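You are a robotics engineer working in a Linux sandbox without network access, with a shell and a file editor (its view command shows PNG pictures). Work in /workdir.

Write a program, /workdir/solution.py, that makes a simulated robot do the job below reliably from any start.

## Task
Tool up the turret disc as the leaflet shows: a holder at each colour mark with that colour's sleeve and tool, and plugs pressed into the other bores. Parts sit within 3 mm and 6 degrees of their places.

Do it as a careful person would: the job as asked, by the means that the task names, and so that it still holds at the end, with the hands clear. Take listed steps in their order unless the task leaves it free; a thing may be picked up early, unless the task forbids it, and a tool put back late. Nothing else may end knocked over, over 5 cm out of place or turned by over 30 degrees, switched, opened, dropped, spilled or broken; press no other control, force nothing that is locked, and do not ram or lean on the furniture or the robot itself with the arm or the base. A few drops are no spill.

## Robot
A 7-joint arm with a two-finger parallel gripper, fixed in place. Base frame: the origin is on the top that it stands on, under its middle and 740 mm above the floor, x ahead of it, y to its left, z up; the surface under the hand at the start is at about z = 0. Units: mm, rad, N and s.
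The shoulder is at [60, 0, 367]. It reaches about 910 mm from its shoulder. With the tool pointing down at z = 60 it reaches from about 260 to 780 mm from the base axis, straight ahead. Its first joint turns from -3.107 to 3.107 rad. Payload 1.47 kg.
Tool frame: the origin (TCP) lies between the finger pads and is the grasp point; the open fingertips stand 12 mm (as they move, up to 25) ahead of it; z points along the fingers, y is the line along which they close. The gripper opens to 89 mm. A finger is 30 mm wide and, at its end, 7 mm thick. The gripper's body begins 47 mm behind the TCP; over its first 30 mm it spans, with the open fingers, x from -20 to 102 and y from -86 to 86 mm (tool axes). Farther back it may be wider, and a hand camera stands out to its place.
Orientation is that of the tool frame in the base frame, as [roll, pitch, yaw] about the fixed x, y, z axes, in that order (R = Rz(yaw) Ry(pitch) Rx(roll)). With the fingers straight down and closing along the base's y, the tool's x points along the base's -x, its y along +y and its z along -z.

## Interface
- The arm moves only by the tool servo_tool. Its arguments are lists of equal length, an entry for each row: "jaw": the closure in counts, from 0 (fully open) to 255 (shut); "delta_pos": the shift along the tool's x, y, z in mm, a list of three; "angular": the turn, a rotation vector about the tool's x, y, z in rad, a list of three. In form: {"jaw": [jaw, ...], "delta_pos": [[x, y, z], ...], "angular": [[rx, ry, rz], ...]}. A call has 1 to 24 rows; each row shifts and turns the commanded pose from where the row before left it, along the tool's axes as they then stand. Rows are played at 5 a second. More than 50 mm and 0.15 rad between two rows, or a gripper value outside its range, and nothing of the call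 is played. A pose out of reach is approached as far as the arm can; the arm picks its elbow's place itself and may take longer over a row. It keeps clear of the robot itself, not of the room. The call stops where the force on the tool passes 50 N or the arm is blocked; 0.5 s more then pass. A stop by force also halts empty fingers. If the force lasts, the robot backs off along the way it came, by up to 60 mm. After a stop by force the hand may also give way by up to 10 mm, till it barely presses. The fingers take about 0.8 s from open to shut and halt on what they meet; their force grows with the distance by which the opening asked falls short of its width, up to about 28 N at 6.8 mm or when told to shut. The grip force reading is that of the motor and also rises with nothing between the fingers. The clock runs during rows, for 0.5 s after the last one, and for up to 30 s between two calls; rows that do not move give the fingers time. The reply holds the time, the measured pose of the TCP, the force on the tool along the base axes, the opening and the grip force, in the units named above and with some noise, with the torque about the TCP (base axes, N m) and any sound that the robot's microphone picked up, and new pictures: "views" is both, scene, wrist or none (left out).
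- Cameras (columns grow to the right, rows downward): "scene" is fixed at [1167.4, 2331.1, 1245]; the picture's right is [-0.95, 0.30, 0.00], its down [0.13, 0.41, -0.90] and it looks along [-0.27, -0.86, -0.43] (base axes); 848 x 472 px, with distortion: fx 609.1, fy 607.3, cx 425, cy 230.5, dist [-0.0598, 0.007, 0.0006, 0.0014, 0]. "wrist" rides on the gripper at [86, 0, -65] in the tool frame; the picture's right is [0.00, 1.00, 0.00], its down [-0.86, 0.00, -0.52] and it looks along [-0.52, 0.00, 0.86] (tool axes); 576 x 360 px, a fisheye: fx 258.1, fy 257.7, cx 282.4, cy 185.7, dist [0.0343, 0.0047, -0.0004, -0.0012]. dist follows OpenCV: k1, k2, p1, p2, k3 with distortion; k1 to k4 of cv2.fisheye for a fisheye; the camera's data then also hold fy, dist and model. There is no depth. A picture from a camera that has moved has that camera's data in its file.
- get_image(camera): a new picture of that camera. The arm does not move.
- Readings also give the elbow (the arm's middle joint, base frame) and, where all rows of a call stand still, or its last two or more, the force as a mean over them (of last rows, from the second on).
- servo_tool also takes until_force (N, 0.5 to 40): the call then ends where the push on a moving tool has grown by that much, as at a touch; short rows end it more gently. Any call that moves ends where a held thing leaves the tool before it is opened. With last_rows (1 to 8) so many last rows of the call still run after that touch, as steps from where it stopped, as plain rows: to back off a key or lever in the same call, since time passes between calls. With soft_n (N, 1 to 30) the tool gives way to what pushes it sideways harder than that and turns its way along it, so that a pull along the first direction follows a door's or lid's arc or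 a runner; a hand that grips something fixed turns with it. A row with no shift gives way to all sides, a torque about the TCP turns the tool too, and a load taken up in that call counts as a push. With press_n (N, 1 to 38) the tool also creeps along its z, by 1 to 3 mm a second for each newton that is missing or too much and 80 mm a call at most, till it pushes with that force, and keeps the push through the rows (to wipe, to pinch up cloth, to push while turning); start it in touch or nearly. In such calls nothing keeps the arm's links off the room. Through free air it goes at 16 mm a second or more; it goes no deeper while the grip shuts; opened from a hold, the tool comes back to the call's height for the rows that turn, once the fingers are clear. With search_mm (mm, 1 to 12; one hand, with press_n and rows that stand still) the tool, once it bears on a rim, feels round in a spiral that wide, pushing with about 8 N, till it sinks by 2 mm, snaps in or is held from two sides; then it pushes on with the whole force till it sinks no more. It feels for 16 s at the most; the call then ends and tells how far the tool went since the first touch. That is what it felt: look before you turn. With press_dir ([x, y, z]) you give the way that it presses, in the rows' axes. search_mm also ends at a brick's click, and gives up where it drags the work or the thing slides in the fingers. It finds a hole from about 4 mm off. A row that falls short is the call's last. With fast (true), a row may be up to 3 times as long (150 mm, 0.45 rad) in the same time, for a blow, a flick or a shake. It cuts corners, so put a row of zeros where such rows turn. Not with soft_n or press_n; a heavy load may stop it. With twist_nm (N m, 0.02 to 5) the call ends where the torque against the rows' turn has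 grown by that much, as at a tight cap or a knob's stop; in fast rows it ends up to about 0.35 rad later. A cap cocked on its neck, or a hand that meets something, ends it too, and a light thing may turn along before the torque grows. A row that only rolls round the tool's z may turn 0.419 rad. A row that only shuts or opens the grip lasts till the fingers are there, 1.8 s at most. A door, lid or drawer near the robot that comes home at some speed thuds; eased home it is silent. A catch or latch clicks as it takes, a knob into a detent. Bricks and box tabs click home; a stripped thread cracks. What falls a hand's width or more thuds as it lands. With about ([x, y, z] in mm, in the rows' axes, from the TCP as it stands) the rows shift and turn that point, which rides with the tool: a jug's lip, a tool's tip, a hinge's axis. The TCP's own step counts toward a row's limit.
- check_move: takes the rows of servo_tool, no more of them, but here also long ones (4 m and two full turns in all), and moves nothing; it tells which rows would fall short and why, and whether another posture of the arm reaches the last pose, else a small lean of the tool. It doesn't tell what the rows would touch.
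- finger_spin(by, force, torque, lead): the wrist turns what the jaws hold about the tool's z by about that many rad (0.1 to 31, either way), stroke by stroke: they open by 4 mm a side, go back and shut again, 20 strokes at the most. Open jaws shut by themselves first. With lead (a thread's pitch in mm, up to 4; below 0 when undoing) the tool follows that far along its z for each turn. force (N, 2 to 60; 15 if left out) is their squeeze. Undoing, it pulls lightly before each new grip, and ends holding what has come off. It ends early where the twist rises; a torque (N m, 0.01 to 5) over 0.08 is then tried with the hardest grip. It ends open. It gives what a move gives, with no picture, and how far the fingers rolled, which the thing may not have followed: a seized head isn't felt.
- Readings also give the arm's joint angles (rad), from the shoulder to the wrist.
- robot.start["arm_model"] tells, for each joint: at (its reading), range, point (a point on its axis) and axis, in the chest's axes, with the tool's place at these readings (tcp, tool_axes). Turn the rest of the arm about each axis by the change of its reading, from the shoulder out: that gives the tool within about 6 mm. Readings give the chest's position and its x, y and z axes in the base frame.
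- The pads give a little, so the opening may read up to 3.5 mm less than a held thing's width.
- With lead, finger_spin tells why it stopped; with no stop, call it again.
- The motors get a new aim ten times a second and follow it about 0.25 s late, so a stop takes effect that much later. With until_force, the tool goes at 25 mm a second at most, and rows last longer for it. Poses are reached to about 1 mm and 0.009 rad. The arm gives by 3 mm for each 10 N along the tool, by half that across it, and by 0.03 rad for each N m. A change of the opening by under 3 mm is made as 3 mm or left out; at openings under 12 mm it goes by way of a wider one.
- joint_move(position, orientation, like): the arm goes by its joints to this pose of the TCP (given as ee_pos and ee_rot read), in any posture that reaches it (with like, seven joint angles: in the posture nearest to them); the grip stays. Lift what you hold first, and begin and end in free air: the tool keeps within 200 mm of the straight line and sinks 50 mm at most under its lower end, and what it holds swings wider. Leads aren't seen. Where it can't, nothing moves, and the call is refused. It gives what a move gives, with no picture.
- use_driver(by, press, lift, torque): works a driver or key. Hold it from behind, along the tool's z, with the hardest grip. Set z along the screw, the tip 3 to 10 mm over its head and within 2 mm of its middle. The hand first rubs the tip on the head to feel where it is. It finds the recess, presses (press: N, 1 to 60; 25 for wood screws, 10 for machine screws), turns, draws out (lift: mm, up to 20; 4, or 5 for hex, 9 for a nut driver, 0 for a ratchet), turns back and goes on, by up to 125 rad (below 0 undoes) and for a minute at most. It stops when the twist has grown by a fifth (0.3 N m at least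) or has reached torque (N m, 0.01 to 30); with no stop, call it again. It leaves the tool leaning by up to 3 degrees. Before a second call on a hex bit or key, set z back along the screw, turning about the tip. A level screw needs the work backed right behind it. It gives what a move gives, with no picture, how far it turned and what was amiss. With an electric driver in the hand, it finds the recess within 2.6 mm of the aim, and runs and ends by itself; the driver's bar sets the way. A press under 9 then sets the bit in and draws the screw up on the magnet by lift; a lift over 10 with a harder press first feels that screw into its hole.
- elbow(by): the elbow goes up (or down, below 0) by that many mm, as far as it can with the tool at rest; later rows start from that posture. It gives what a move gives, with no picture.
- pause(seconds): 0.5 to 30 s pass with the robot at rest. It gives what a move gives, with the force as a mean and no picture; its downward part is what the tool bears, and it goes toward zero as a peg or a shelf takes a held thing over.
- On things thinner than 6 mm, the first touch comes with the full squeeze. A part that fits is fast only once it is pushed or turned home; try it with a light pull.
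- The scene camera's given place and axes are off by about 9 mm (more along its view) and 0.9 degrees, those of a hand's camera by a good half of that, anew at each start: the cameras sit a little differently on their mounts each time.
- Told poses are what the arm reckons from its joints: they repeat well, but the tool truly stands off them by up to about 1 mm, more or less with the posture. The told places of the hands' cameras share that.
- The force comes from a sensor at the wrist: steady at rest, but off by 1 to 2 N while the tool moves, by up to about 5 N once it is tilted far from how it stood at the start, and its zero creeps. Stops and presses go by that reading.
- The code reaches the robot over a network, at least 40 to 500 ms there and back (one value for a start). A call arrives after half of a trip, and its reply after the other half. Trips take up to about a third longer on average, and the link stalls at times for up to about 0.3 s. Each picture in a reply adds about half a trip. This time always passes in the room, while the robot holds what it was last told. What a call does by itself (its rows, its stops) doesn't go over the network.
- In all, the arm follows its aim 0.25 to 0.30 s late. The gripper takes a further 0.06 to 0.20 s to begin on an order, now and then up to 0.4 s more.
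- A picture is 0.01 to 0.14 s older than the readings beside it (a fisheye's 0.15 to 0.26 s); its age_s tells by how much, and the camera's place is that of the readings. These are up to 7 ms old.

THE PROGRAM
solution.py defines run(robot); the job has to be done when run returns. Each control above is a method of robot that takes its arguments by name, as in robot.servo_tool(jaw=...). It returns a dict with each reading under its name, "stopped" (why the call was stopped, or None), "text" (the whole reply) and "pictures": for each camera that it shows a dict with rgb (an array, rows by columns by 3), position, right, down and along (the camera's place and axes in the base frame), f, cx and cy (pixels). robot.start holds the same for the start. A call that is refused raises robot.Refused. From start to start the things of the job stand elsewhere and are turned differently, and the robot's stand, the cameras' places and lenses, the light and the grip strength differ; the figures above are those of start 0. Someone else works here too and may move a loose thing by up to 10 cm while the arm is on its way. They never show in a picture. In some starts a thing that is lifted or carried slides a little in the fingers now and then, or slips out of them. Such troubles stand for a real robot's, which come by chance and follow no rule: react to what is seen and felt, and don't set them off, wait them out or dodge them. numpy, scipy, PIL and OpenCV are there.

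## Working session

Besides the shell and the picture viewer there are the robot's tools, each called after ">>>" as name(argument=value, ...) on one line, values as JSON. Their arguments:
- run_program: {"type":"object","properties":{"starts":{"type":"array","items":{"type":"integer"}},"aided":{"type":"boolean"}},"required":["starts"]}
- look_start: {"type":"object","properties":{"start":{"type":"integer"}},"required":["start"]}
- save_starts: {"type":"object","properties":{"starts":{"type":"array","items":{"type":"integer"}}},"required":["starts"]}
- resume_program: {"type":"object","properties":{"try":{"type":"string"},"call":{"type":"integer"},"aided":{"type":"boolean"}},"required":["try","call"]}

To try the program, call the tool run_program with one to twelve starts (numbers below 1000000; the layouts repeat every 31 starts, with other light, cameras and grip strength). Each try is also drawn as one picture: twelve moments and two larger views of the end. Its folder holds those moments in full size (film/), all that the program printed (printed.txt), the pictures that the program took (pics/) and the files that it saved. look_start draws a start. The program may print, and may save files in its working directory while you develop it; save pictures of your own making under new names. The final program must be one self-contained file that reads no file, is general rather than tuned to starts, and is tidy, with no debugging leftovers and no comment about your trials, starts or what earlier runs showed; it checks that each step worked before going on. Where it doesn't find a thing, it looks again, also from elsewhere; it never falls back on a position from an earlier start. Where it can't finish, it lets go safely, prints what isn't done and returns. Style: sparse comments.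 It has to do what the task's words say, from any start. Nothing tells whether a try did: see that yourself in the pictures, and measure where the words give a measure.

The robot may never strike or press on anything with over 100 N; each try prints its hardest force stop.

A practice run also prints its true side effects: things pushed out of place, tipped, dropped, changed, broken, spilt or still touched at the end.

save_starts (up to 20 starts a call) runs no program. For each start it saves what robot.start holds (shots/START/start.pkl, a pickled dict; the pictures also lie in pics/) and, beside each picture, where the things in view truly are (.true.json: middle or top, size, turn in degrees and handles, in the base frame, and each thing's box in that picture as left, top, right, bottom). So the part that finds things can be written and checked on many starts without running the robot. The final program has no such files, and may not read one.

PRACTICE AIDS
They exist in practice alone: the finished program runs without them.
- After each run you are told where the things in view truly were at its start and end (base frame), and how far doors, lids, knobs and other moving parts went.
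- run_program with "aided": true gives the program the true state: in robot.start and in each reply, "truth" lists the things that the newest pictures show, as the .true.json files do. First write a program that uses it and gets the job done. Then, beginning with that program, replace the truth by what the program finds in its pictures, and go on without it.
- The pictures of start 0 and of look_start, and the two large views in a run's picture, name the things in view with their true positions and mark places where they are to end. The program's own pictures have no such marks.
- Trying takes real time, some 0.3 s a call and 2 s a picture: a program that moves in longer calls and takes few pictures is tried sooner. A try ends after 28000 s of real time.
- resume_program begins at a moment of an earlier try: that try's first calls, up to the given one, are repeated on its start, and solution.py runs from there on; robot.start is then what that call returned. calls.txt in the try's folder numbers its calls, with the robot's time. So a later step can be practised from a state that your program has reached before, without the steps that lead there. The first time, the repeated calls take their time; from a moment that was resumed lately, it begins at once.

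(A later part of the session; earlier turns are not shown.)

```bash
cd /workdir; cat src/f_job.py
```

```text
# ---------------------------------------------------------------- the job

ENTRY_GAP = 8.0
PATIENCE = 10


@dataclass
class Move:
    part: Part
    held: Part
    pick: Reach
    target: Part
    put: Reach
    cost: float


def lift_for(part, solids):
    """How far a part has to rise to be free of what it stands in or on."""
    lifts = np.arange(6.0, 60.0, 4.0)
    free = clearance(part.points() + lifts[:, None, None] * UP, solids) > min(4, part.kind.radius)
    return lifts[free.argmax()]


class Job:
    def __init__(self, robot):
        self.arm, self.camera = Arm(robot), Camera()
        self.planner = Planner(self.arm.kin)
        self.pivot = self.arm.kin.points[0] * [1, 1, 0]
        self.eye = (robot.start['pictures']['wrist']['position'] - self.arm.position) @ self.arm.rotation
        self.fixtures = [Solid(robot.start['pictures']['scene']['position'], np.eye(3), [70, 70, 70])]
        self.unknown = [block(0, 0, 0, 2000, 2000, 0, 270)]
        self.disc = self.bench = self.tool_rack = self.held = None
        self.body, self.blinds, self.steps, self.loose, self.seated = [], [], [], [], {}
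        self.tries, self.presses, self.setbacks = Counter(), Counter(), 0

    # ------------------------------------------------------------ what is where

    def solids(self, *without):
        return self.fixtures + self.unknown + solids_of(self.loose + list(self.seated.values()), *without)

    def screens(self, *without):
        """What may hide things from the camera."""
        held = [] if self.held is None else self.held.moved(self.arm.position, self.arm.rotation).solids()
        return [solid for solid in self.solids(*without) if solid not in self.unknown] + self.blinds + STAND + COLUMN + held

    def undone(self):
        return [step for step in self.steps if step not in self.seated]

    def seat(self, step):
        kind, bore = step
        return Part(kind, self.disc.spot(bore, z=kind.seat_z))

    def socket(self, step):
        """The seated parts that take the part of a step."""
        return [part for (kind, bore), part in self.seated.items() if bore == step[1] and kind != step[0]]

    def is_ready(self, step):
        """Whether all that goes under the part of a step is in place."""
        return all(earlier in self.seated for earlier in self.steps[:self.steps.index(step)] if earlier[1] == step[1])

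    # ------------------------------------------------------------ looking

    def look(self):
        arm = self.arm
        arm.stand(2, 'wrist')
        return View(self.camera, arm.reply['pictures']['wrist'], arm.position, arm.rotation, arm.width)

    def views_from(self, stations):
        """A view from each station that can be reached. A station is a list of poses, the best first."""
        views, solids = [], self.solids()
        for poses in filter(None, stations):
            positions, rotations = (np.array(column) for column in zip(*poses))
            joints, cost = self.planner.postures(positions, rotations, solids)
            clear = self.planner.hand_room(positions, rotations, 89, solids) > 22
            cost += np.where(clear, np.linspace(0, 2, len(poses)), np.inf)
            if cost.min() < np.inf:
                try:
                    self.travel(joints[cost.argmin()])
                except NoWay:
                    continue
                if self.arm.jaw:
                    self.arm.open_to(89)
                views.append(self.look())
        return views

    def ring(self, bearings, radius, height, lean):
        return [[(self.pivot + height * UP + radius * heading(b), hand_down(b, np.radians(lean)))] for b in bearings]

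    def around(self, spot, distances, *without):
        """Stations on five sides of a spot from which nothing hides it."""
        screens, stations = self.screens(*without), []
        for side in self.bearing(spot) + np.radians([180, 108, 36, -36, -108]):
            eyes = [spot + far * unit(UP + slant * heading(side)) for far in distances for slant in (0.45, 0.2, 0.8)]
            hands = [hand_down(side + yaw, lean) for yaw, lean in ((0, 0), (np.pi, 0.8), (1.57, 0.45), (-1.57, 0.45))]
            stations.append([(eye - R @ self.eye, R) for eye in eyes if in_sight(spot, eye, screens) for R in hands])
        return stations

    def bearing(self, spot):
        return np.arctan2(spot[1] - self.pivot[1], spot[0] - self.pivot[0])

    def far_views(self):
        ahead = self.bearing(self.disc.pose)
        inner = self.ring(ahead + np.radians([-90, -45, 0, 45, 90]), 370, 420, 15)
        return self.views_from(inner + self.ring(ahead + np.radians([70, 42, 14, -14, -42, -70]), 480, 390, 35))

    def disc_views(self):
        yaws = self.bearing(self.disc.pose) + np.radians([-135, -45, 45, 135])
        return self.views_from([[(np.array([*self.disc.pose[:2], z]) - 15 * heading(yaw), hand_down(yaw))
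                                 for z in (190, 220, 250, 290, 330)] for yaw in yaws])

    def search_views(self):
        """Views of the whole bench from near by."""
        spots = ground(self.disc.pose + 30 * self.setbacks, 850, 190, 30).reshape(-1, 3)
        spots = sorted(spots[self.well_on_bench(spots, 10)], key=self.bearing)
        return self.views_from([sum(self.around(spot, (290, 380)), []) for spot in spots])

    def explore(self):
        """Finds the disc, the fixtures and the parts."""
        arm = self.arm
        arm.slide(np.array([*arm.position[:2], max(arm.position[2], 400)]))
        views = [self.look()]
        for bearing in np.radians([-15, -60, 30, -105, 75, -150]):
            self.camera.balance(views)
            if find_disc(views[-1])[0] > 0.5:
                break
            views += self.views_from(self.ring([bearing], 370, 420, 15))
        self.disc = calibrate(self.camera, sightings_in(views))
        views += self.far_views()
        self.camera.balance(views)
        sightings = sightings_in(views)
        self.disc = calibrate(self.camera, sightings)
        self.bench = find_bench(views, self.disc)
        leaflet, score = find_leaflet(views, disc_solids(*self.disc.pose) + STAND + COLUMN, self.bench, self.disc)
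        if score > 0.3:
            self.fixtures += leaflet_solids(*leaflet) + [back_wall(self.bench, self.disc, leaflet)]
            self.blinds = leaflet_solids(*leaflet, 206)[2:]
            self.unknown = [block(0, 0, 0, 2000, 2000, 0, 135)]
        close = self.disc_views()
        views += close
        self.disc = calibrate(self.camera, sightings + sightings_in(close))
        self.body = disc_solids(*self.disc.pose)
        self.fixtures += self.body
        for half in (TOOL_RACK, HOLDER_RACK):
            pose, score = find_rack(views, self.screens(), self.bench, half)
            if score < 0.35:
                views += self.search_views()
                pose, score = find_rack(views, self.screens(), self.bench, half)
            if score < 0.25:
                raise Trouble('a rack is not to be seen')
            self.fixtures += rack_solids(*pose, half)
            self.tool_rack = pose if half == TOOL_RACK else self.tool_rack
        marks = self.disc.marks
        self.steps = ([(PLUG, k) for k in range(8) if k not in marks.values()] + [(HOLDER, k) for k in marks.values()]
                      + [(kind, marks[kind.colour]) for kind in SLEEVES + TOOLS])
        self.take_stock(views)
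        self.unknown = []

    def find_loose(self, views):
        """Finds the parts that are still to be fitted, first those that stand where they stood."""
        wanted = [kind for kind, _ in self.undone()]
        standing = [refit(part, nearest_views(part.head, views, self.screens(part)), self.screens(part)) for part in self.loose
                    if part.upright and part.kind.group != 'tool' and part.foot[2] < RACK_TOP + 1]
        self.loose = [part for part in standing if part.score > part.kind.sure - 0.1]
        self.loose += find_racked_tools([k for k in TOOLS if k in wanted], self.tool_rack, views, self.screens())
        for step in self.undone():
            seat, screens = self.seat(step), self.screens()
            if self.is_ready(step) and sum(part.kind == seat.kind for part in self.loose) < wanted.count(seat.kind):
                part = find_lodged(seat, nearest_views(seat.head, views, screens), screens)
                if part and part.score > part.kind.sure - 0.2:
                    self.loose.append(part)
        for kind in (HOLDER, PLUG) + SLEEVES + TOOLS:
            missing = wanted.count(kind) - sum(part.kind == kind for part in self.loose)
            if missing > 0:
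                self.loose += find_parts(kind, missing, views, self.screens(), self.bench)

    def take_stock(self, views):
        """Finds the loose parts, with close looks at doubtful ones and a search for missing ones."""
        looked = []
        for search in (False, True):
            views += self.search_views() if search else []
            self.find_loose(views)
            for _ in range(2):
                doubtful = [part for part in self.loose if part.score < part.kind.sure - 0.12 or not part.upright]
                doubtful = [part for part in doubtful if all(np.linalg.norm(part.head - spot) > 40 for spot in looked)]
                for part in doubtful:
                    looked.append(part.head)
                    views += self.views_from(self.around(part.head, (220, 270, 330), part))
                if doubtful:
                    self.find_loose(views)
            self.loose = [part for part in self.loose if part.score > (0.3 if part.upright else 0.45 if search else 0.6)]
            if len(self.loose) >= len(self.undone()):
                return

    def survey(self):
        views = self.far_views() + self.disc_views()
        self.review(views)
        self.take_stock(views)

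    def review(self, views):
        """Strikes off seated parts that the views don't show in their places."""
        for step, part in list(self.seated.items()):
            screens = self.screens(part)
            near = nearest_views(part.head + 0.3 * part.kind.radius * UP, views, screens)
            seen = refit(part, near, screens)
            there = seen.score > 0.25 and np.linalg.norm(seen.foot - part.foot) < 4 and stands_out(seen, near, screens)
            if len(near) > 1 and not there:
                del self.seated[step]

    # ------------------------------------------------------------ planning

    def plan_put(self, held, target, step, budget=np.inf, taken=None):
        if step is None:
            return self.planner.reach(held, target.moved(UP, np.eye(3)), self.solids(taken), 6, budget)
        socket, kind, short = self.socket(step), target.kind, shortfall(held)
        support = solids_of(socket) if socket else self.body[:4]
        solids = [solid for solid in self.solids(taken, *socket) if solid not in support]
        depth = kind.mouth_z - kind.seat_z - short
        if depth < 0.45 * (depth + short):
            return None
        return self.planner.reach(held, target.moved(short * UP, np.eye(3)), solids, depth + ENTRY_GAP, budget, support)

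    def plan_move(self, part, targets, step, budget):
        """The cheapest grasp that serves both to pick a part up and to put it at one of the targets."""
        solids, best = self.solids(part), None
        lift = lift_for(part, solids)
        for grasp in grasps_for(part.kind) + (grasps_for(part.kind, True) if step is None else []):
            if grasp.cost > budget - 3:
                continue
            pick = self.planner.reach(grasp.held, part, solids, lift, budget - grasp.cost - 1)
            for target in targets if pick else ():
                put = self.plan_put(grasp.held, target, step, budget - grasp.cost - pick.cost, part)
                if put:
                    budget = grasp.cost + pick.cost + put.cost
                    best = Move(part, grasp.held, pick, target, put, budget)
                    break
        return best

    def shoves(self, part):
        """Points of a part and straight pushes on them that would take it into the open, the best first."""
        solids, length, points, found = self.solids(part) + STAND, part.kind.length, part.points(), []
        shoves = np.array([0 * UP] + [far * way for way in heading(np.arange(24) * np.pi / 12) for far in (45, 70, 95)])
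        for offset in (0, 0.35, -0.35) if part.kind.group == 'tool' else (0,):
            spot = part.at((0.5 + offset) * length)
            spot[2] = max(spot[2] - part.kind.radius, points[:, 2].min(), 0)
            follows = (1 / 12 + offset * ((points - part.foot) @ part.axis / length - 0.5)) / (1 / 12 + offset ** 2)
            shares = np.outer(np.linspace(0.1, 1, 10), follows).reshape(-1, 1)
            gap = clearance(np.tile(points, (10, 1)) + shares * shoves[:, None], solids, 3)
            room = clearance(spot + shoves[:, None] + np.outer([10, 80, 150], UP), solids, 10, [45, 80, 110])
            room -= 0.3 * np.maximum(np.linalg.norm(spot + shoves - self.pivot, axis=1) - 640, 0)
            merit = room + 4 * gap - 0.1 * np.linalg.norm(shoves, axis=1) - 20 * abs(offset)
            useful = (gap > -4) & (room > room[0] + 5) & self.well_on_bench(spot + shoves, 70)
            found += [(merit[k], spot, shoves[k]) for k in np.flatnonzero(useful)]
        return [entry[1:] for entry in sorted(found, key=lambda entry: -entry[0])]

    def well_on_bench(self, spots, margin):
        return inside(self.bench, spots[..., None, :] + margin * heading(np.arange(8) * np.pi / 4)).all(-1)

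    def resting_places(self, kind):
        """Poses in which a part can be left on a free patch of the bench: standing, if it can, and lying."""
        spots = ground(self.pivot, 600, 30).reshape(-1, 3)
        radius = np.linalg.norm(spots - self.pivot, axis=1)
        room = clearance(spots[:, None] + 10 * UP, self.solids() + STAND, 130)
        merit = np.where(self.well_on_bench(spots, 110) & (radius > 280), room - 0.2 * np.abs(radius - 450), -np.inf)
        standing, lying = [], []
        for _ in range(2):
            spot = spots[merit.argmax()]
            merit[np.linalg.norm(spots - spot, axis=1) < 120] = -np.inf
            standing += [Part(kind, spot)] * (kind.group != 'tool')
            for axis in heading(self.bearing(spot) + np.radians([180, 90, -90])):
                lying.append(Part(kind, spot + (kind.radius + 3) * UP - kind.length / 2 * axis, axis))
        return standing, lying

    # ------------------------------------------------------------ handling

    def travel(self, goal):
        for _ in range(3):
            for joints in self.planner.route(self.arm.joints, goal, self.arm.width, self.held, self.solids()):
                try:
                    if not self.arm.swing(joints):
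                        break
                finally:
                    self.expect_held()
            else:
                return
        raise NoWay('the arm does not keep to its way')

    def go_to(self, position, reach):
        self.travel(self.arm.kin.inverse(position, reach.rotation, reach.joints[None], 20, 0)[0][0])

    def creep(self, position, rotation=None, force=8, tolerance=2.5):
        self.arm.slide(position, rotation, 5, until_force=force)
        self.expect_held()
        self.arm.expect_at(position, tolerance)

    def expect_held(self):
        if self.held is not None and abs(self.arm.width + 1 - self.held.kind.girth) > 4.5:
            kind, self.held = self.held.kind, None
            raise Trouble(f'the {kind.name} is not in the fingers')

    def confirm(self, part, view):
        """Brings the place of a loose part up to date, if the view shows it about where it was."""
        if in_sight(part.top, view.eye, self.screens(part)):
            seen = refit(part, [view], self.screens(part))
            needed = part.kind.sure - 0.27 if self.setbacks < 2 else 0.28
            if seen.score < needed or np.linalg.norm(seen.head - part.head) > 6 or angle_between(seen.axis, part.axis) > 0.25:
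                raise Trouble(f'the {part.kind.name} is not where it was')
            part.foot, part.axis = seen.foot, seen.axis

    def peek_at(self, part):
        """Checks on a part from a place where nothing hides it."""
        for view in self.views_from([sum(self.around(part.top, (220, 270, 330), part), [])]):
            self.confirm(part, view)

    def expect_neighbours(self, part, view):
        for other in self.loose:
            if other is not part and other.kind.group != 'tool' and np.linalg.norm(other.head - part.head) < 230:
                paint, count = paint_of(other, [view], self.screens(other))
                if count and paint < 0.04:
                    raise Trouble(f'a {other.kind.name} is not where it was')

    def pick(self, move):
        arm, reach, part = self.arm, move.pick, move.part
        hover = reach.position + BACK_OFF * reach.out
        if not in_sight(part.top, hover + reach.rotation @ self.eye, self.screens(part)):
            self.peek_at(part)
        self.go_to(hover, reach)
        arm.open_to(reach.width)
        view = self.look()
        self.confirm(part, view)
        if self.setbacks < 2:
            self.expect_neighbours(part, view)
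        position, rotation = nearest_pose(move.held, part, reach.rotation)
        try:
            arm.slide(position + (BACK_OFF - 6) * reach.out, rotation)
            self.creep(position, rotation, 6)
            self.confirm(part, self.look())
            if abs((part.head - arm.position) @ arm.rotation[:, 1]) > 1:
                arm.settle(*nearest_pose(move.held, part, rotation))
            arm.open_to(0)
            held = in_tool(part, arm.position, arm.rotation)
            self.held = Part(move.held.kind, held.foot * [1, 0, 1], unit(held.axis * [1, 0, 1]))
            self.loose.remove(part)
            self.creep(arm.position + reach.lift * UP, force=20, tolerance=5)
        except Trouble:
            self.loose += [part] * (part not in self.loose)
            self.leave(reach)
            raise
        self.creep(arm.position + BACK_OFF * reach.away, force=12, tolerance=8)

    def leave(self, reach):
        self.held = None
        self.arm.open_to(reach.width)
        self.creep(self.arm.position + BACK_OFF * reach.out, force=12, tolerance=15)

    def measure_held(self):
        view = self.look()
        self.expect_held()
        seen = held_in_view(view, self.held)
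        if seen.score > 0.3:
            self.held = seen
        return view

    def carry(self, move, step):
        """Brings the held part over its target, planning anew where it has slid in the fingers."""
        planned, reach = move.held, move.put
        for _ in range(4):
            self.go_to(reach.position + reach.lift * UP + BACK_OFF * reach.away, reach)
            view = self.measure_held()
            if np.linalg.norm(self.held.head - planned.head) < 2.5 and angle_between(self.held.axis, planned.axis) < 0.07:
                return reach, view
            planned, reach = self.held, self.plan_put(self.held, move.target, step)
            if reach is None:
                break
        raise Trouble(f'the {move.part.kind.name} sits badly in the fingers')

    def aim(self, step, view, gap):
        """The pose of the hand that holds the part a gap above its bore."""
        kind, bore = step
        mouth = self.disc.spot(bore, z=kind.mouth_z)
        mouth = mouth + drift_in_view(view, self.disc, self.seated, self.screens(), mouth)
        return nearest_pose(self.held, Part(kind, mouth + gap * UP), self.arm.rotation)

    def insert(self, step, view):
        arm, kind = self.arm, step[0]
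        self.creep(*self.aim(step, view, ENTRY_GAP), force=6)
        position, rotation = self.aim(step, self.measure_held(), 4)
        arm.settle(position, rotation)
        level, short = position[2] - 4, shortfall(self.held)
        depth = kind.mouth_z - kind.seat_z - short
        for attempt in range(4):
            arm.slide(np.array([*arm.position[:2], level - depth - 3 * (short == 0)]), step=2.5, until_force=9)
            self.expect_held()
            sunk = level - arm.position[2]
            entered = sunk > min(depth - 2.5, 3 if kind is PLUG else 11)
            if entered or attempt == 3:
                break
            if sunk < 3:
                arm.press(10, 3, search_mm=4)
            else:
                arm.stand(5, soft_n=2)
        in_doubt = attempt > 0 or kind is not PLUG and sunk < depth - 2.5
        if not entered or in_doubt and self.look_for_lodged(self.seat(step)) is None:
            arm.slide(np.array([*arm.position[:2], level + 2 * ENTRY_GAP]), step=5)
            raise Trouble(f'the {kind.name} does not go in')
        if kind is PLUG and short == 0:
            arm.press(18, 5)

    def press_home(self, part, seat):
        """Presses on a part with the shut fingertips, and tells how far it then stands proud."""
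        arm = self.arm
        pushed = Part(part.kind, (tip_reach(0) + part.kind.length) * UP, -UP)
        reach = self.planner.reach(pushed, seat, self.solids(part), 15)
        if reach is None:
            raise Trouble(f'there is no room to press on the {part.kind.name}')
        self.go_to(reach.position + BACK_OFF * UP, reach)
        arm.open_to(0)
        arm.slide(reach.position - 3 * UP, reach.rotation, 4, until_force=5)
        arm.press(28 if part.kind is PLUG else 12, 6)
        proud = arm.position[2] - reach.position[2]
        arm.slide(reach.position + BACK_OFF * UP, step=10)
        return proud

    def look_for_lodged(self, seat):
        view, screens = self.look(), self.solids() + STAND
        drift = drift_in_view(view, self.disc, self.seated, self.screens() + seat.solids(), seat.head)
        part = find_lodged(seat.moved(drift, np.eye(3)), [view], screens)
        return part and part.moved(-drift, np.eye(3))

    def secure(self, step, part):
        """Makes sure that a part which stands in its bore is home."""
        seat = self.seat(step)
        if part and (seat.kind is PLUG or part.foot[2] > seat.foot[2] + 2.5):
            self.loose.append(part)
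            self.presses[step] += 1
            proud = self.press_home(part, seat)
            self.loose.remove(part)
            part = self.look_for_lodged(seat)
            if part and (proud > 2 or part.foot[2] > seat.foot[2] + 4):
                self.loose.append(part)
                raise Trouble(f'the {seat.kind.name} does not go home')
        if part is None:
            self.loose.append(seat)
            raise Trouble(f'the {seat.kind.name} is not in its place')
        self.seated[step] = seat

    def set_down(self, move):
        reach, _ = self.carry(move, None)
        position, rotation = nearest_pose(self.held, move.target, self.arm.rotation)
        self.creep(position + ENTRY_GAP * UP, rotation)
        self.arm.slide(position - 3 * UP, step=1.5, until_force=3)
        self.leave(reach)
        self.loose.append(move.target)

    def put_aside(self):
        standing, lying = self.resting_places(self.held.kind)
        for target in standing + lying:
            reach = self.plan_put(self.held, target, None)
            if reach:
                return self.set_down(Move(target, self.held, reach, target, reach, 0))
        raise Trouble(f'there is no place for the {self.held.kind.name}')

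    def fit(self, step, move):
        kind, seat = step[0], self.seat(step)
        try:
            self.pick(move)
            reach, view = self.carry(move, step)
            self.insert(step, view)
        except NoWay:
            self.planner.shun(move.pick.joints if self.held is None else move.put.joints)
            raise
        self.leave(reach)
        self.secure(step, seat.moved(5 * UP, np.eye(3)) if kind is PLUG else self.look_for_lodged(seat))

    def shift(self, part):
        """Takes a part to a free patch of the bench, and tells whether there was a way."""
        for targets in filter(None, self.resting_places(part.kind)):
            move = self.plan_move(part, targets, None, 45)
            if move:
                self.pick(move)
                self.set_down(move)
                if not move.target.upright:
                    self.survey()
                return True
        return False

    def nudge(self, part):
        """Pushes a part toward the open, and tells whether there was a way."""
        for spot, shove in self.shoves(part):
            reach = self.planner.stroke(part, spot, shove, self.solids(part))
            if reach:
                self.push(part, shove, reach)
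                self.survey()
                return True
        return False

    def push(self, part, shove, reach):
        arm, planned = self.arm, part.head
        self.peek_at(part)
        start = reach.position + (part.head - planned) @ unit(shove) * unit(shove)
        self.go_to(reach.position + BACK_OFF * UP, reach)
        arm.open_to(0)
        try:
            self.creep(start, reach.rotation, 5)
            for share in (0.5, 1):
                arm.slide(start + share * shove, step=2, until_force=6)
                if arm.stopped:
                    break
            arm.slide(arm.position - 4 * unit(shove))
        finally:
            self.leave(reach)

    def advance(self):
        """Fits a part of the group whose turn it is, or else makes one easier to grip."""
        group = self.undone()[0][0].group
        steps = sorted((step for step in self.undone() if step[0].group == group), key=lambda step: self.tries[step] // 2)
        parts = sorted((part for part in self.loose if part.kind.group == group), key=lambda part: not part.upright)
        if not parts:
            raise Trouble(f'no {steps[0][0].name} is to be seen')
        for step, part in product(steps, parts):
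            seat = self.seat(step)
            in_bore = part.upright and np.hypot(*(part.foot - seat.foot)[:2]) < 4 and part.foot[2] < seat.kind.mouth_z - 2
            if part.kind == seat.kind and in_bore and self.presses[step] < 2:
                self.loose.remove(part)
                return self.secure(step, part)
        for step in steps:
            move = None
            for part in [part for part in parts if part.kind == step[0]]:
                move = self.plan_move(part, [self.seat(step)], step, move.cost - 1 if move else 26) or move
            if move:
                self.tries[step] += 1
                self.presses[step] = 0
                return self.fit(step, move)
        neighbours = sorted((other for other in self.loose if other not in parts and other.upright),
                            key=lambda other: np.linalg.norm(other.head - parts[0].head))
        neighbours = [other for other in neighbours if np.linalg.norm((other.head - parts[0].head)[:2]) < 110]
        if not (any(map(self.shift, parts)) or any(map(self.nudge, parts)) or any(map(self.shift, neighbours))):
            raise Trouble(f'the {parts[0].kind.name} cannot be reached where it is')

    def recover(self, look):
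        for _ in range(3):
            try:
                if self.held is not None:
                    self.put_aside()
                return self.survey() if look else None
            except Trouble as why:
                print(f'Trying again: {why}.')
                look = True
        raise Trouble('the bench cannot be put in order')

    def work(self):
        self.explore()
        most = 0
        while self.undone():
            if self.setbacks >= PATIENCE:
                raise Trouble(f'the {self.undone()[0][0].name} could not be fitted')
            try:
                self.advance()
                if not self.undone():
                    self.review(self.disc_views())
            except Trouble as why:
                print(f'Trying again: {why}.')
                self.recover(look=self.setbacks > 1 or not isinstance(why, NoWay))
            self.setbacks = 0 if len(self.seated) > most else self.setbacks + 1
            most = max(most, len(self.seated))

    def stand_clear(self):
        if self.held is not None:
            self.put_aside()
        if self.disc is not None:
            self.views_from(self.ring([self.bearing(self.disc.pose)], 370, 420, 15))


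def run(robot):
    job = Job(robot)
    for stage in (job.work, job.stand_clear):
        try:
            stage()
        except (Trouble, robot.Refused) as why:
            print(f'Stopped: {why}.')
    if job.steps and not job.undone():
        print('The disc is tooled up.')
    else:
        print('Not done:', ', '.join(f'{kind.name} in bore {bore + 1}' for kind, bore in job.undone()) or 'all steps')
```

```bash
cd /workdir; cat src/b_plan.py src/c_arm.py
```

```text
# ---------------------------------------------------------------- planning

@dataclass
class Grasp:
    held: Part          # in the tool frame
    cost: float


@dataclass
class Reach:
    """A pose of the hand at a part, with its posture, its opening and its straight ways out."""
    position: np.ndarray
    rotation: np.ndarray
    joints: np.ndarray
    width: float
    lift: float
    out: np.ndarray
    away: np.ndarray
    cost: float


def pad_overlap(held):
    kind = held.kind
    s = np.arange(kind.grip[0] + 0.25, kind.grip[1], 0.5)
    x, _, z = held.at(s[:, None]).T
    tip = tip_reach(kind.girth)
    return 0.5 * np.count_nonzero((np.abs(x) < 14) & (z < tip - 1) & (z > tip - 38))


def shortfall(held):
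    """How far short of its seat a held part is when the fingers come down on the mouth."""
    kind = held.kind
    corners = np.array([[x, 0, tip_reach(kind.girth)] for x in (-15, 15)])
    return max(0.0, kind.mouth_z - kind.seat_z + 1.0 - ((corners - held.foot) @ held.axis).min())


@lru_cache(None)
def grasps_for(kind, by_shank=False):
    """Grasps, the best first. Those by the shank only serve to shift a part."""
    if by_shank:
        kind = replace(kind, grip=kind.sections[0][:2])
    tip, (g0, g1) = tip_reach(kind.girth), kind.grip
    wanted = min(g1 - g0 - 3, 22)
    if kind.group == 'tool':
        places = (12, 27, 42) if by_shank else (g1 - 14, max(g0 + 12, 0.55 * kind.length))
        spots = [(s, depth) for s in places for depth in (3.5, 12)]
    else:
        spots = [((g0 + g1) / 2, depth) for depth in ((7, 14) if kind.group == 'holder' else (3.5, 7))]
    leans = np.radians([0, 4, 8, 12, 17, 23, 30, 37, 45, 53, 62, 75, 90, 110, 120, 135])
    grasps = []
    for lean in np.concatenate([leans, -leans[1:]]):
        axis = np.array([np.sin(lean), 0, -np.cos(lean)])
        for s, depth in spots + ([(g0 + 3, 3.5)] if kind.group == 'plug' and abs(lean) > 2 else []):
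            for x in (0, 6, -6, 10, -10):
                held = Part(kind, np.array([x, 0, tip - depth]) - s * axis, axis)
                overlap, points = pad_overlap(held), held.points()
                if overlap < 0.55 * wanted or points[np.abs(points[:, 0]) < 32, 2].min(initial=0) < -42:
                    continue
                cost = (x / 7) ** 2 + 4 * max(0, 1 - overlap / wanted)
                if not by_shank:
                    seen_end_on = 0.45 < lean < 1.2
                    grasps.append(Grasp(held, cost + 3.5 * abs(lean) + 0.12 * shortfall(held) + seen_end_on))
                elif clearance(hand_points(kind.girth, 5)[None], held.solids()[1:])[0] > 1.5:
                    grasps.append(Grasp(held, cost + 3.5 * abs(held.axis[2]) + 12))
    return sorted(grasps, key=lambda g: g.cost)


def hand_poses(held, part, rolls):
    """The poses of the hand that put a held part where part is, rolled about its axis."""
    x = unit(np.cross([0, 1, 0], held.axis))
    inner = np.column_stack([x, np.cross(held.axis, x), held.axis])
    R = frame_about(part.axis) @ turn(np.outer(rolls, UP)) @ inner.T
    return part.foot - R @ held.foot, R


def nearest_pose(held, part, rotation):
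    """The pose of the hand, turned least from rotation, that puts a held part where part is."""
    axis = rotation @ held.axis
    R = turn(unit(np.cross(axis, part.axis)) * angle_between(axis, part.axis)) @ rotation
    return part.head - R @ held.head, R


def crowding(room):
    return 12 * np.maximum(0, 1 - room / 9) ** 2 + 0.03 * np.maximum(0, 25 - room)


class Planner:
    def __init__(self, kinematics):
        self.kin, self.shunned = kinematics, np.zeros((0, 7))

    def shun(self, *postures):
        self.shunned = np.vstack([self.shunned, *postures])

    def arm_room(self, q, solids):
        centres, radii = self.kin.balls(q)
        own = np.minimum(clearance(centres[:, 8:], COLUMN, radius=radii[8:] - 10), self.kin.own_room(q))
        return np.minimum(clearance(centres, solids + STAND + [BENCH], radius=radii), own)

    def hand_room(self, positions, rotations, width, solids, held=None, spacing=6):
        points = hand_points(int(round(width)), spacing)
        if held is not None:
            points = np.concatenate([points, held.points()])
        return clearance(placed(points, positions, rotations), solids + STAND + COLUMN)

    def postures(self, positions, rotations, solids):
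        """The easiest clear posture for each pose and its cost, which is infinite where there is none."""
        seeds = self.kin.seeds(positions, rotations)
        n, k = seeds.shape[:2]
        q, ok = self.kin.inverse(positions.repeat(k, 0), rotations.repeat(k, 0), seeds.reshape(-1, 7))
        room = self.arm_room(q, solids)
        failures = (np.abs(q[:, None] - self.shunned).max(2) < 0.4).sum(1)
        cost = np.where(ok & (room > 3), self.kin.strain(q) + 0.5 * crowding(room) + 3 * failures, np.inf).reshape(n, k)
        return q.reshape(n, k, 7)[np.arange(n), cost.argmin(1)], cost.min(1)

    def clearest(self, position, rotation, ways, width, solids, held=None, left=None):
        """The clearest of some straight ways, which are in order of preference, and the room along it."""
        steps = np.array([5, 11, 20, 30, 41, BACK_OFF])[:, None]
        R = np.tile(rotation, (len(steps), 1, 1))
        best = (-np.inf, UP, 0)
        for way in ways:
            room = self.hand_room(position + steps * way, R, width, solids, held).min()
            if left is not None:
                gaps = self.hand_room(position + steps * way, R, width, left.solids())
                room = min(room, 3 * gaps.min(), gaps[-1])
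            if room - 2 * (1 - way[2]) > best[0]:
                best = (room - 2 * (1 - way[2]), way, room)
            if room > 9:
                break
        return best[1:]

    def ways_out(self, position, rotation, width, solids, held, lift):
        """The way of the empty hand, the way on with the lifted part, and the least room."""
        side, shut = unit(np.cross(rotation[:, 1], UP)), held.kind.girth
        above = np.cross(side, rotation[:, 1])
        back = np.arctan2(-rotation[:, 2] @ side, -rotation[:, 2] @ above)
        slants = dict.fromkeys(np.round([0, 0.5 * back, back, 1.6 * back, 0.2, -0.2, 0.45, -0.45], 1))
        ways = [np.cos(a) * above + np.sin(a) * side for a in slants]
        out, empty = self.clearest(position, rotation, ways, width, solids, left=held.moved(position, rotation))
        rise = np.linspace(0, lift, 5)[:, None] * UP
        rising = self.hand_room(position + rise, np.tile(rotation, (5, 1, 1)), shut, solids).min()
        if min(empty, rising) <= 1:
            return out, UP, 0
        ways = [UP] + [np.cos(a) * UP + np.sin(a) * heading(k * np.pi / 6) for a in (0.4, 1.0) for k in range(12)]
        away, loaded = self.clearest(position + lift * UP, rotation, ways, shut, solids, held)
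        return out, away, min(empty, rising, loaded + 2)

    def reach(self, held, part, solids, lift, budget=np.inf, support=()):
        """The best way to have the hand at a part, or None. It may come very near the supporting solids."""
        positions, R = hand_poses(held, part, np.radians(np.arange(0, 360, 5 if abs(part.axis[2]) > 0.96 else 10)))
        keep = (R[:, 2, 2] < 0.15) & (np.abs(R[:, 2, 1]) < 0.66)
        widths = held.kind.girth + np.array([7, 14])
        for spacing in (16, 5):
            positions, R = positions[keep], R[keep]
            if not len(R):
                return None
            low = clearance(placed(hand_points(int(widths[0]), 16), positions, R), [BENCH, *support])
            room = self.hand_room(positions, R, widths[0], solids, spacing=spacing)
            room = np.minimum(room, np.where(low > 0.7, 3 * low + 6, 0))
            keep = (room > 1) & (crowding(room) < budget)
        positions, R, room = positions[keep], R[keep], room[keep]
        if not len(R):
            return None
        joints, strain = self.postures(positions, R, solids)
        slope, best = np.abs(R[:, 2, 1]), None
        strain += 6 * slope
        for k in np.argsort(strain + crowding(room))[:8]:
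            if strain[k] + crowding(room[k]) >= budget:
                break
            width = widths[int(room[k] > 11 + 25 * slope[k])]
            out, away, free = self.ways_out(positions[k], R[k], width, solids, held, lift)
            cost = strain[k] + crowding(min(free, room[k]))
            if free > 1 and cost < budget:
                ends = positions[k] + [lift * UP, lift * UP + BACK_OFF * away, BACK_OFF * out]
                q, ok = self.kin.inverse(ends, R[k], np.tile(joints[k], (3, 1)), 20, 0)
                cost += 0.5 * crowding(self.arm_room(q, solids).min())
                if ok.all() and cost < budget:
                    best, budget = Reach(positions[k], R[k], joints[k], width, lift, out, away, cost), cost
        return best

    def stroke(self, part, spot, shove, solids):
        """The best pose from which the shut fingertips can push a spot of a part by shove, or None."""
        way, points, hand = unit(shove), part.points(), hand_points(0, 8)
        rear = ((spot - points) @ way)[np.abs((points - spot) @ np.cross(UP, way)) < 24].max()
        path = np.concatenate([np.linspace(0, 1, 8)[:, None] * shove, [z * UP + end for z in (25, BACK_OFF) for end in (0, shove)]])
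        poses = []
        for quarter, skew, lean, height in product(range(4), (0, -0.3, 0.3), (0, -0.25, 0.25, -0.5, 0.5), (3, 7, 11.5)):
            R = hand_down(np.arctan2(way[1], way[0]) + quarter * np.pi / 2 + skew, lean)
            tips = (hand - tip_reach(0) * UP) @ R.T
            rise = (height - tips[:, 2].min()) * UP
            front = ((tips + rise)[tips[:, 2] + rise[2] < points[:, 2].max() - spot[2] + 3] @ way).max(initial=0)
            position = spot + rise - tip_reach(0) * R[:, 2] - (rear + front + 6) * way
            if height < 0.85 * part.kind.radius:
                room = self.hand_room(position + path, np.tile(R, (len(path), 1, 1)), 0, solids, spacing=8).min()
                if room > 2.5:
                    poses.append((position, R, crowding(room) + 3 * abs(skew) + 3 * abs(lean) + 0.1 * height - quarter % 2))
        if not poses:
            return None
        positions, R, cost = (np.array(column) for column in zip(*poses))
        joints, strain = self.postures(positions, R, solids)
        for step in path[[7, -2, -1]]:
            q, ok = self.kin.inverse(positions + step, R, joints, 20, 0)
            cost += np.where(ok, 0.5 * crowding(self.arm_room(q, solids)), np.inf)
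        k = np.argmin(cost + strain)
        return Reach(positions[k], R[k], joints[k], 0, 0, UP, UP, cost[k] + strain[k]) if cost[k] + strain[k] < 20 else None

    def room_at(self, q, width, held, solids):
        positions, R = self.kin.forward(q)[:2]
        return np.minimum(self.hand_room(positions, R, width, solids + [BENCH], held, 16), self.arm_room(q, solids) + 12)

    def stopovers(self, q):
        position, R = (a[0] for a in self.kin.forward(q[None])[:2])
        base = self.kin.points[0] * [1, 1, 0]
        outward, radius = unit((position - base) * [1, 1, 0]), np.hypot(*(position - base)[:2])
        inward = np.clip(radius, 330, 520) - radius
        spots = np.array([position + rise * UP + share * inward * outward
                          for rise in (45, 110, 200, 300) for share in (0, 0.4, 1)])
        lifted, ok = self.kin.inverse(spots, R, np.tile(q, (len(spots), 1)), 25, 0)
        plain = [[np.arctan2(outward[1], outward[0]), shoulder, 0, 2.0, 0, 1.14 - shoulder, roll]
                 for shoulder in (-0.15, -0.5) for roll in (0, q[6])]
        return [*lifted[ok], *np.clip(plain, self.kin.low + 0.05, self.kin.high - 0.05)]

    def route(self, start, goal, width, held, solids):
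        """Postures that lead from start to goal on straight joint paths. Near its ends a route may have less room."""
        def is_clear(a, b):
            q = np.linspace(a, b, int(np.abs(b - a).max() / 0.025) + 2)
            places = self.kin.forward(q)[0]
            gaps = places[:, None] - end_places
            needed = np.minimum((end_room - 1.5 + 0.08 * np.linalg.norm(gaps, axis=2)).min(1), margin)
            floor = np.minimum((end_places[:, 2] - 15 + np.hypot(gaps[..., 0], gaps[..., 1])).min(1), cruise)
            return (margin < 20 or (places[:, 2] > floor).all()) and (self.room_at(q, width, held, solids) >= needed).all()

        nodes, cruise = np.array([start, goal]), 125 + (0 if held is None else max(held.foot[2], 0))
        end_places, end_room = self.kin.forward(nodes)[0], self.room_at(nodes, width, held, solids)
        scatter = np.random.default_rng(0).normal(0, 0.3, (3, 60, 7))
        for attempt, margin in enumerate((20, 20, 12, 8, 5)):
            if attempt == 1:
                nodes = np.array([start, goal] + self.stopovers(start) + self.stopovers(goal))
            elif attempt:
                more = np.clip(np.resize(nodes, (60, 7)) + scatter[attempt - 2], self.kin.low + 0.05, self.kin.high - 0.05)
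                nodes = np.concatenate([nodes, more[self.room_at(more, width, held, solids) > margin]])
            path = shortest_path(nodes, is_clear)
            if path:
                return nodes[path[1:]]
        raise NoWay('there is no clear way for the arm')


def shortest_path(nodes, is_clear):
    """From the first posture to the second, testing only the links that would be used."""
    cost = np.abs((nodes[:, None] - nodes) * [1.5, 2, 1, 1.5, 0.7, 0.7, 0.4]).sum(2) + 0.3
    passed = set()
    for _ in range(600):
        before = dijkstra(cost, indices=0, return_predecessors=True)[1]
        if before[1] < 0:
            break
        path = [1]
        while path[0]:
            path.insert(0, before[path[0]])
        for i, j in zip(path, path[1:]):
            if (i, j) not in passed and not is_clear(nodes[i], nodes[j]):
                cost[i, j] = cost[j, i] = np.inf
                break
            passed.add((i, j))
        else:
            return path
    return None


# ---------------------------------------------------------------- moving

class Arm:
    def __init__(self, robot):
        self.robot, self.jaw = robot, 0
        self.kin = Kinematics(robot.start)
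        self.note(robot.start)

    def note(self, reply):
        self.reply, self.stopped, self.width = reply, reply.get('stopped'), reply['width']
        self.position, self.joints = np.array(reply['ee_pos'], float), np.array(reply['joint angles'], float)
        self.rotation = Rotation.from_euler('xyz', reply['ee_rot']).as_matrix()
        self.force = np.array(reply.get('mean force') or reply['contact_force'], float)

    def rows_to(self, position, rotation, step):
        twist = turn_of(self.rotation.T @ rotation)
        n = int(max(np.linalg.norm(position - self.position) / step, np.linalg.norm(twist) / 0.12)) + 1
        n = min(n, 24)
        frames = self.rotation @ turn(np.outer(np.arange(n) / n, twist))
        shifts = (position - self.position) / n @ frames
        return dict(jaw=[self.jaw] * n, delta_pos=shifts.tolist(), angular=[(twist / n).tolist()] * n)

    def slide(self, position, rotation=None, step=20, **options):
        rows = self.rows_to(position, self.rotation if rotation is None else rotation, step)
        self.note(self.robot.servo_tool(**rows, views='none', **options))

    def settle(self, position, rotation):
        for _ in range(3):
            self.slide(position, rotation, 8, until_force=12)
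            if self.stopped or np.linalg.norm(position - self.position) < 0.5:
                return

    def stand(self, rows=2, views='none', **options):
        still = [[0, 0, 0]] * rows
        self.note(self.robot.servo_tool(jaw=[self.jaw] * rows, delta_pos=still, angular=still, views=views, **options))

    def press(self, force, rows, direction=-UP, **options):
        self.stand(rows, press_n=force, press_dir=(direction @ self.rotation).tolist(), **options)

    def open_to(self, width):
        self.jaw = int(np.clip(round((88.8 - width) / 0.348), 0, 255))
        self.stand(3)

    def jump(self, joints):
        """A joint move; tells whether it was taken."""
        position, rotation = (a[0] for a in self.kin.forward(joints[None])[:2])
        try:
            self.note(self.robot.joint_move(position=position.tolist(), orientation=roll_pitch_yaw(rotation), like=joints.tolist()))
        except self.robot.Refused:
            return False
        return True

    def swing(self, goal):
        """Follows the straight joint path, and tells whether the arm has kept to it."""
        start, done = self.joints, 0.0
        stride = 1 / (int(np.abs((goal - start) * [1, 1, 1, 1, 1, 1, 0.5]).max() / 0.8) + 1)
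        while done < 0.999:
            ends = dict.fromkeys(np.minimum(done + stride * np.array([1, 0.7, 1.4, 0.45, 2, 0.25, 3]), 1))
            end = next((end for end in ends if self.jump(start + end * (goal - start))), None)
            done = min(done + 0.25 * stride, 1) if end is None else end
            joints = start + done * (goal - start)
            position, rotation = (a[0] for a in self.kin.forward(joints[None])[:2])
            if end is None:
                self.slide(position, rotation)
            self.expect_at(position, 8)
            if np.abs(self.joints - joints).max() > 0.45:
                return False
        return True

    def expect_at(self, position, tolerance):
        if np.linalg.norm(position - self.position) > tolerance:
            raise Trouble('the hand met something on its way') if self.stopped else NoWay('the arm fell short')
```

```bash
cd /workdir; ls runs/021_start197; cat dev/hook.py; wc -l runs/021_start*/log.txt; grep -n -i "Trying\|Stopped\|force" runs/021_start197/log.txt | cut -c1-200 | head -60
```

```text
calls.txt
film
film.png
log.txt
pics
printed.txt
solution.py
views.pkl


# DEV HOOKS
import pickle, time, traceback, functools
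_log = open('log.txt', 'w'); _J = []; _views = []; _n = [0]; _t0 = time.time()
np.set_printoptions(suppress=True, linewidth=250, precision=1)
def _say(*a):
    t = _J[0].arm.reply['time'] if _J else 0
    print('%4d %6.1f' % (_n[0], t), *a, file=_log, flush=True)
def _p(p):
    return 'None' if p is None else '%s f%s a%s s%.2f' % (p.kind.name, p.foot, np.array2string(p.axis, precision=3), p.score)
def _err(p):
    m = p.at(p.kind.length / 2)
    for v in _views[::-1][:12]:
        ts = [x for x in v['truth'] or [] if x['name'] == p.kind.name and np.linalg.norm(m - x['centre']) < 45]
        if ts: return ' err %s tilt %.0f/%s' % (m - ts[0]['centre'], np.degrees(np.arccos(p.axis[2])), ts[0]['tilt'])
    return ' NO TRUTH'
def _wrap(owner, name, after=None, before=None):
    f = getattr(owner, name) if not isinstance(owner, dict) else owner[name]
    def g(*a, **k):
        if before: before(*a, **k)
        t = time.time()
        try: r = f(*a, **k)
        except Trouble as e:
            _say('  !!', name, e); raise
        if after: after(r, time.time() - t, *a, **k)
        return r
    if isinstance(owner, dict): owner[name] = g
    else: setattr(owner, name, g)
_note = Arm.note
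def _noted(self, reply):
    _note(self, reply)
    if _J: _n[0] += 1
    heard = [l for l in reply.get('text', '').split('\n') if l.startswith('heard') and 'snap' not in l or 'short' in l]
    if self.stopped or heard: _say('    stop:', (self.stopped or '')[:110], heard, self.position, 'F', self.force, 'w', self.width)
Arm.note = _noted
_wrap(Job, '__init__', lambda r, dt, s, *a: _J.append(s))
def _looked(v, dt, s):
    _views.append(dict(n=_n[0], pic=v.lens, position=v.position, rotation=v.rotation, width=v.width, truth=s.arm.reply.get('truth'),
                       held=s.held and (s.held.kind.name, s.held.foot, s.held.axis), seated=[(k.name, b) for k, b in s.seated],
                       loose=[(p.kind.name, p.foot, p.axis) for p in s.loose]))
    v.number = len(_views) - 1
_wrap(Job, 'look', _looked)
_wrap(Job, 'explore', lambda r, dt, s: _say('explored %.0fs' % dt, s.disc.pose, s.camera.mount[:3], np.degrees(s.camera.mount[3:])))
_wrap(Job, 'find_loose', lambda r, dt, s, v: _say('loose %.0fs' % dt, '%d/%d' % (len(s.loose), len(s.undone())), 'views', len(v), 'v%d' % (len(_views) - 1), *['\n        ' + _p(p) + _err(p) for p in s.loose if not p.upright or p.score < 0.62]))
_wrap(Job, 'fit', lambda r, dt, s, step, m: _say('fit done %.0fs' % dt), lambda s, step, m: _say('== STEP', step[0].name, step[1]))
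def _r(r): return 'yaw %.0f tz %s w %.0f lift %.0f c %.1f q %s out %s away %s' % (np.degrees(np.arctan2(r.rotation[1, 0], r.rotation[0, 0])), r.rotation[:, 2], r.width, r.lift, r.cost, r.joints, r.out, r.away)
_wrap(Job, 'pick', before=lambda s, m: _say('pick', 'SHANK' * (m.held.kind.grip != m.part.kind.grip), _p(m.part), '\n        held', _p(m.held), 'short %.1f cost %.1f' % (shortfall(m.held), m.cost), '\n        pick', _r(m.pick), '\n        put ', _r(m.put)))
_wrap(Job, 'plan_move', lambda r, dt, *a: dt > 5 and _say('  plan %.0fs' % dt, r and r.cost))
_wrap(globals(), 'refit', lambda r, dt, p, vs, so: len(vs) == 1 and _say('  refit v%d' % vs[0].number, p.kind.name, r.head - p.head, 'ang %.1f' % np.degrees(angle_between(r.axis, p.axis)), '%.2f' % r.score))
_wrap(globals(), 'held_in_view', lambda r, dt, v, h: _say('  held v%d' % v.number, 'dfoot', r.foot - h.foot, 'dhead', r.head - h.head, 'ang %.1f' % np.degrees(np.cross(h.axis, r.axis)[1]), '%.2f' % r.score, 'w', v.width, '%.0fs' % dt))
_wrap(globals(), 'drift_in_view', lambda r, dt, v, *a: _say('  drift v%d' % v.number, r))
_wrap(Job, 'insert', lambda r, dt, s, step, v: _say('  inserted foot', s.held.moved(s.arm.position, s.arm.rotation).foot - s.seat(step).foot, 'F', s.arm.force))
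_wrap(Job, 'press_home', lambda r, dt, *a: _say('  pressed, proud %.1f' % r))
_wrap(Job, 'look_for_lodged', lambda r, dt, s, seat: _say('  seen proud', r and round(r.foot[2] - seat.foot[2], 1), 'v%d' % (len(_views) - 1), r and round(r.score, 2)))
_wrap(Job, 'push', before=lambda s, p, sh, r: _say('PUSH', _p(p), sh, r.position, _r(r)))
_wrap(Arm, 'jump', lambda r, dt, s, q: r or _say('    refused', q))
_wrap(Job, 'search_views', lambda r, dt, s: _say('  SEARCH', len(r)))
_wrap(Job, 'peek_at', before=lambda *a: _say('  peek'))
_wrap(Job, 'review', lambda r, dt, s, v: _say('review', len(s.seated)))
_wrap(Job, 'survey', before=lambda s: _say('SURVEY'))
_wrap(Job, 'set_down', before=lambda s, m: _say('set down', _p(m.target)))
_wrap(Arm, 'press', lambda r, dt, s, *a, **k: _say('    press', a, k, s.position, 'F', s.force))
_wrap(Arm, 'expect_at', before=lambda s, p, t: np.linalg.norm(p - s.position) > t and _say('    miss', p - s.position, 'q', np.array2string(s.joints, precision=2), s.reply['text'].replace('\n', ' | ')[-500:]))
_wrap(Arm, 'swing', lambda r, dt, s, g: np.abs(s.joints - g).max() > 0.25 and _say('    swing off', r, s.joints, g))
_run = run
def run(robot):
    try: _run(robot)
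    except BaseException:
        _say(traceback.format_exc()); raise
    finally:
        s = _J[0]; _say('END %.0fs' % (time.time() - _t0))
        pickle.dump(dict(views=_views, mount=s.camera.mount, gain=s.camera.gain, disc=s.disc and (s.disc.pose, s.disc.marks), bench=s.bench, rack=s.tool_rack,
                         fixtures=[(f.centre, f.axes, f.half, f.round, f.margin) for f in s.fixtures], start={k: v for k, v in robot.start.items() if k != 'pictures'}), open('views.pkl', 'wb'))
   471 runs/021_start186/log.txt
   448 runs/021_start189/log.txt
   322 runs/021_start194/log.txt
   378 runs/021_start197/log.txt
   348 runs/021_start201/log.txt
   472 runs/021_start202/log.txt
   357 runs/021_start205/log.txt
   582 runs/021_start210/log.txt
  3378 total
68: 294  609.0     stop: stopped in row 8: the force on the tool changed by as much as was asked; the commanded pose now lies on the ro [] [438.  -15.8  98.5] F [-0.1  0.1 -0.7] w 27.6
71: 300  622.7     stop: stopped in row 14: the force on the tool changed by as much as was asked; the commanded pose now lies on the r [] [436.7 -14.7 102.5] F [-0.1  0.1  0.5] w 0.0
88: 324  660.1     stop: stopped in row 7: the force on the tool changed by as much as was asked; the commanded pose now lies on the ro [] [362.9  58.   98.1] F [ 0.8  0.2 -2.4] w 28.0
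91: 330  673.9     stop: stopped in row 14: the force on the tool changed by as much as was asked; the commanded pose now lies on the r [] [363.   59.2 102.4] F [ 0.6 -0.1  0.2] w 0.0
108: 352  709.6     stop: stopped in row 5: the force on the tool passed its limit at 52 N (the readings are from after the stop); the c [] [445.9 164.3 187.7] F [-1.   3.6  2.1] w 27.6
109: 352  709.6     miss [-17.2 -32.6 -75.5] q [ 0.64 -0.02 -0.08  2.78  0.64 -0.14 -0.49] 15, -0.26] | width: 27.6 | grasp_force: 28.3 | joint angles: [0.637, -0.023, -0.08, 2.782, 0.635, -0.14, -0.4
115: 357  720.1     stop: stopped in row 8: the force on the tool changed by as much as was asked; the commanded pose now lies on the ro [] [325.6 354.4  38.7] F [-1.2 -0.2  0.8] w 27.6
151: 498  992.5     stop: stopped in row 8: the force on the tool changed by as much as was asked; the commanded pose now lies on the ro [] [511.3  58.5  99.5] F [ 0.   0.  -0.4] w 27.6
154: 504 1006.0     stop: stopped in row 14: the force on the tool changed by as much as was asked; the commanded pose now lies on the r [] [510.3  59.1 102.6] F [-0.4  0.2  1.1] w 0.0
168: 528 1047.9     stop: stopped in row 8: the force on the tool changed by as much as was asked; the commanded pose now lies on the ro [] [339.2 371.9  29.5] F [1.5 0.  0.9] w 27.6
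189: 616 1217.9     stop: stopped in row 14: the force on the tool changed by as much as was asked; the commanded pose now lies on the r [] [437.1 133.2 107.9] F [0.2 0.5 0.1] w 0.0
260: 844 1673.6     stop: stopped in row 18: the force on the tool changed by as much as was asked; the commanded pose now lies on the r [] [385.  110.6 101. ] F [-0.2  0.6 -2.8] w 44.0
```

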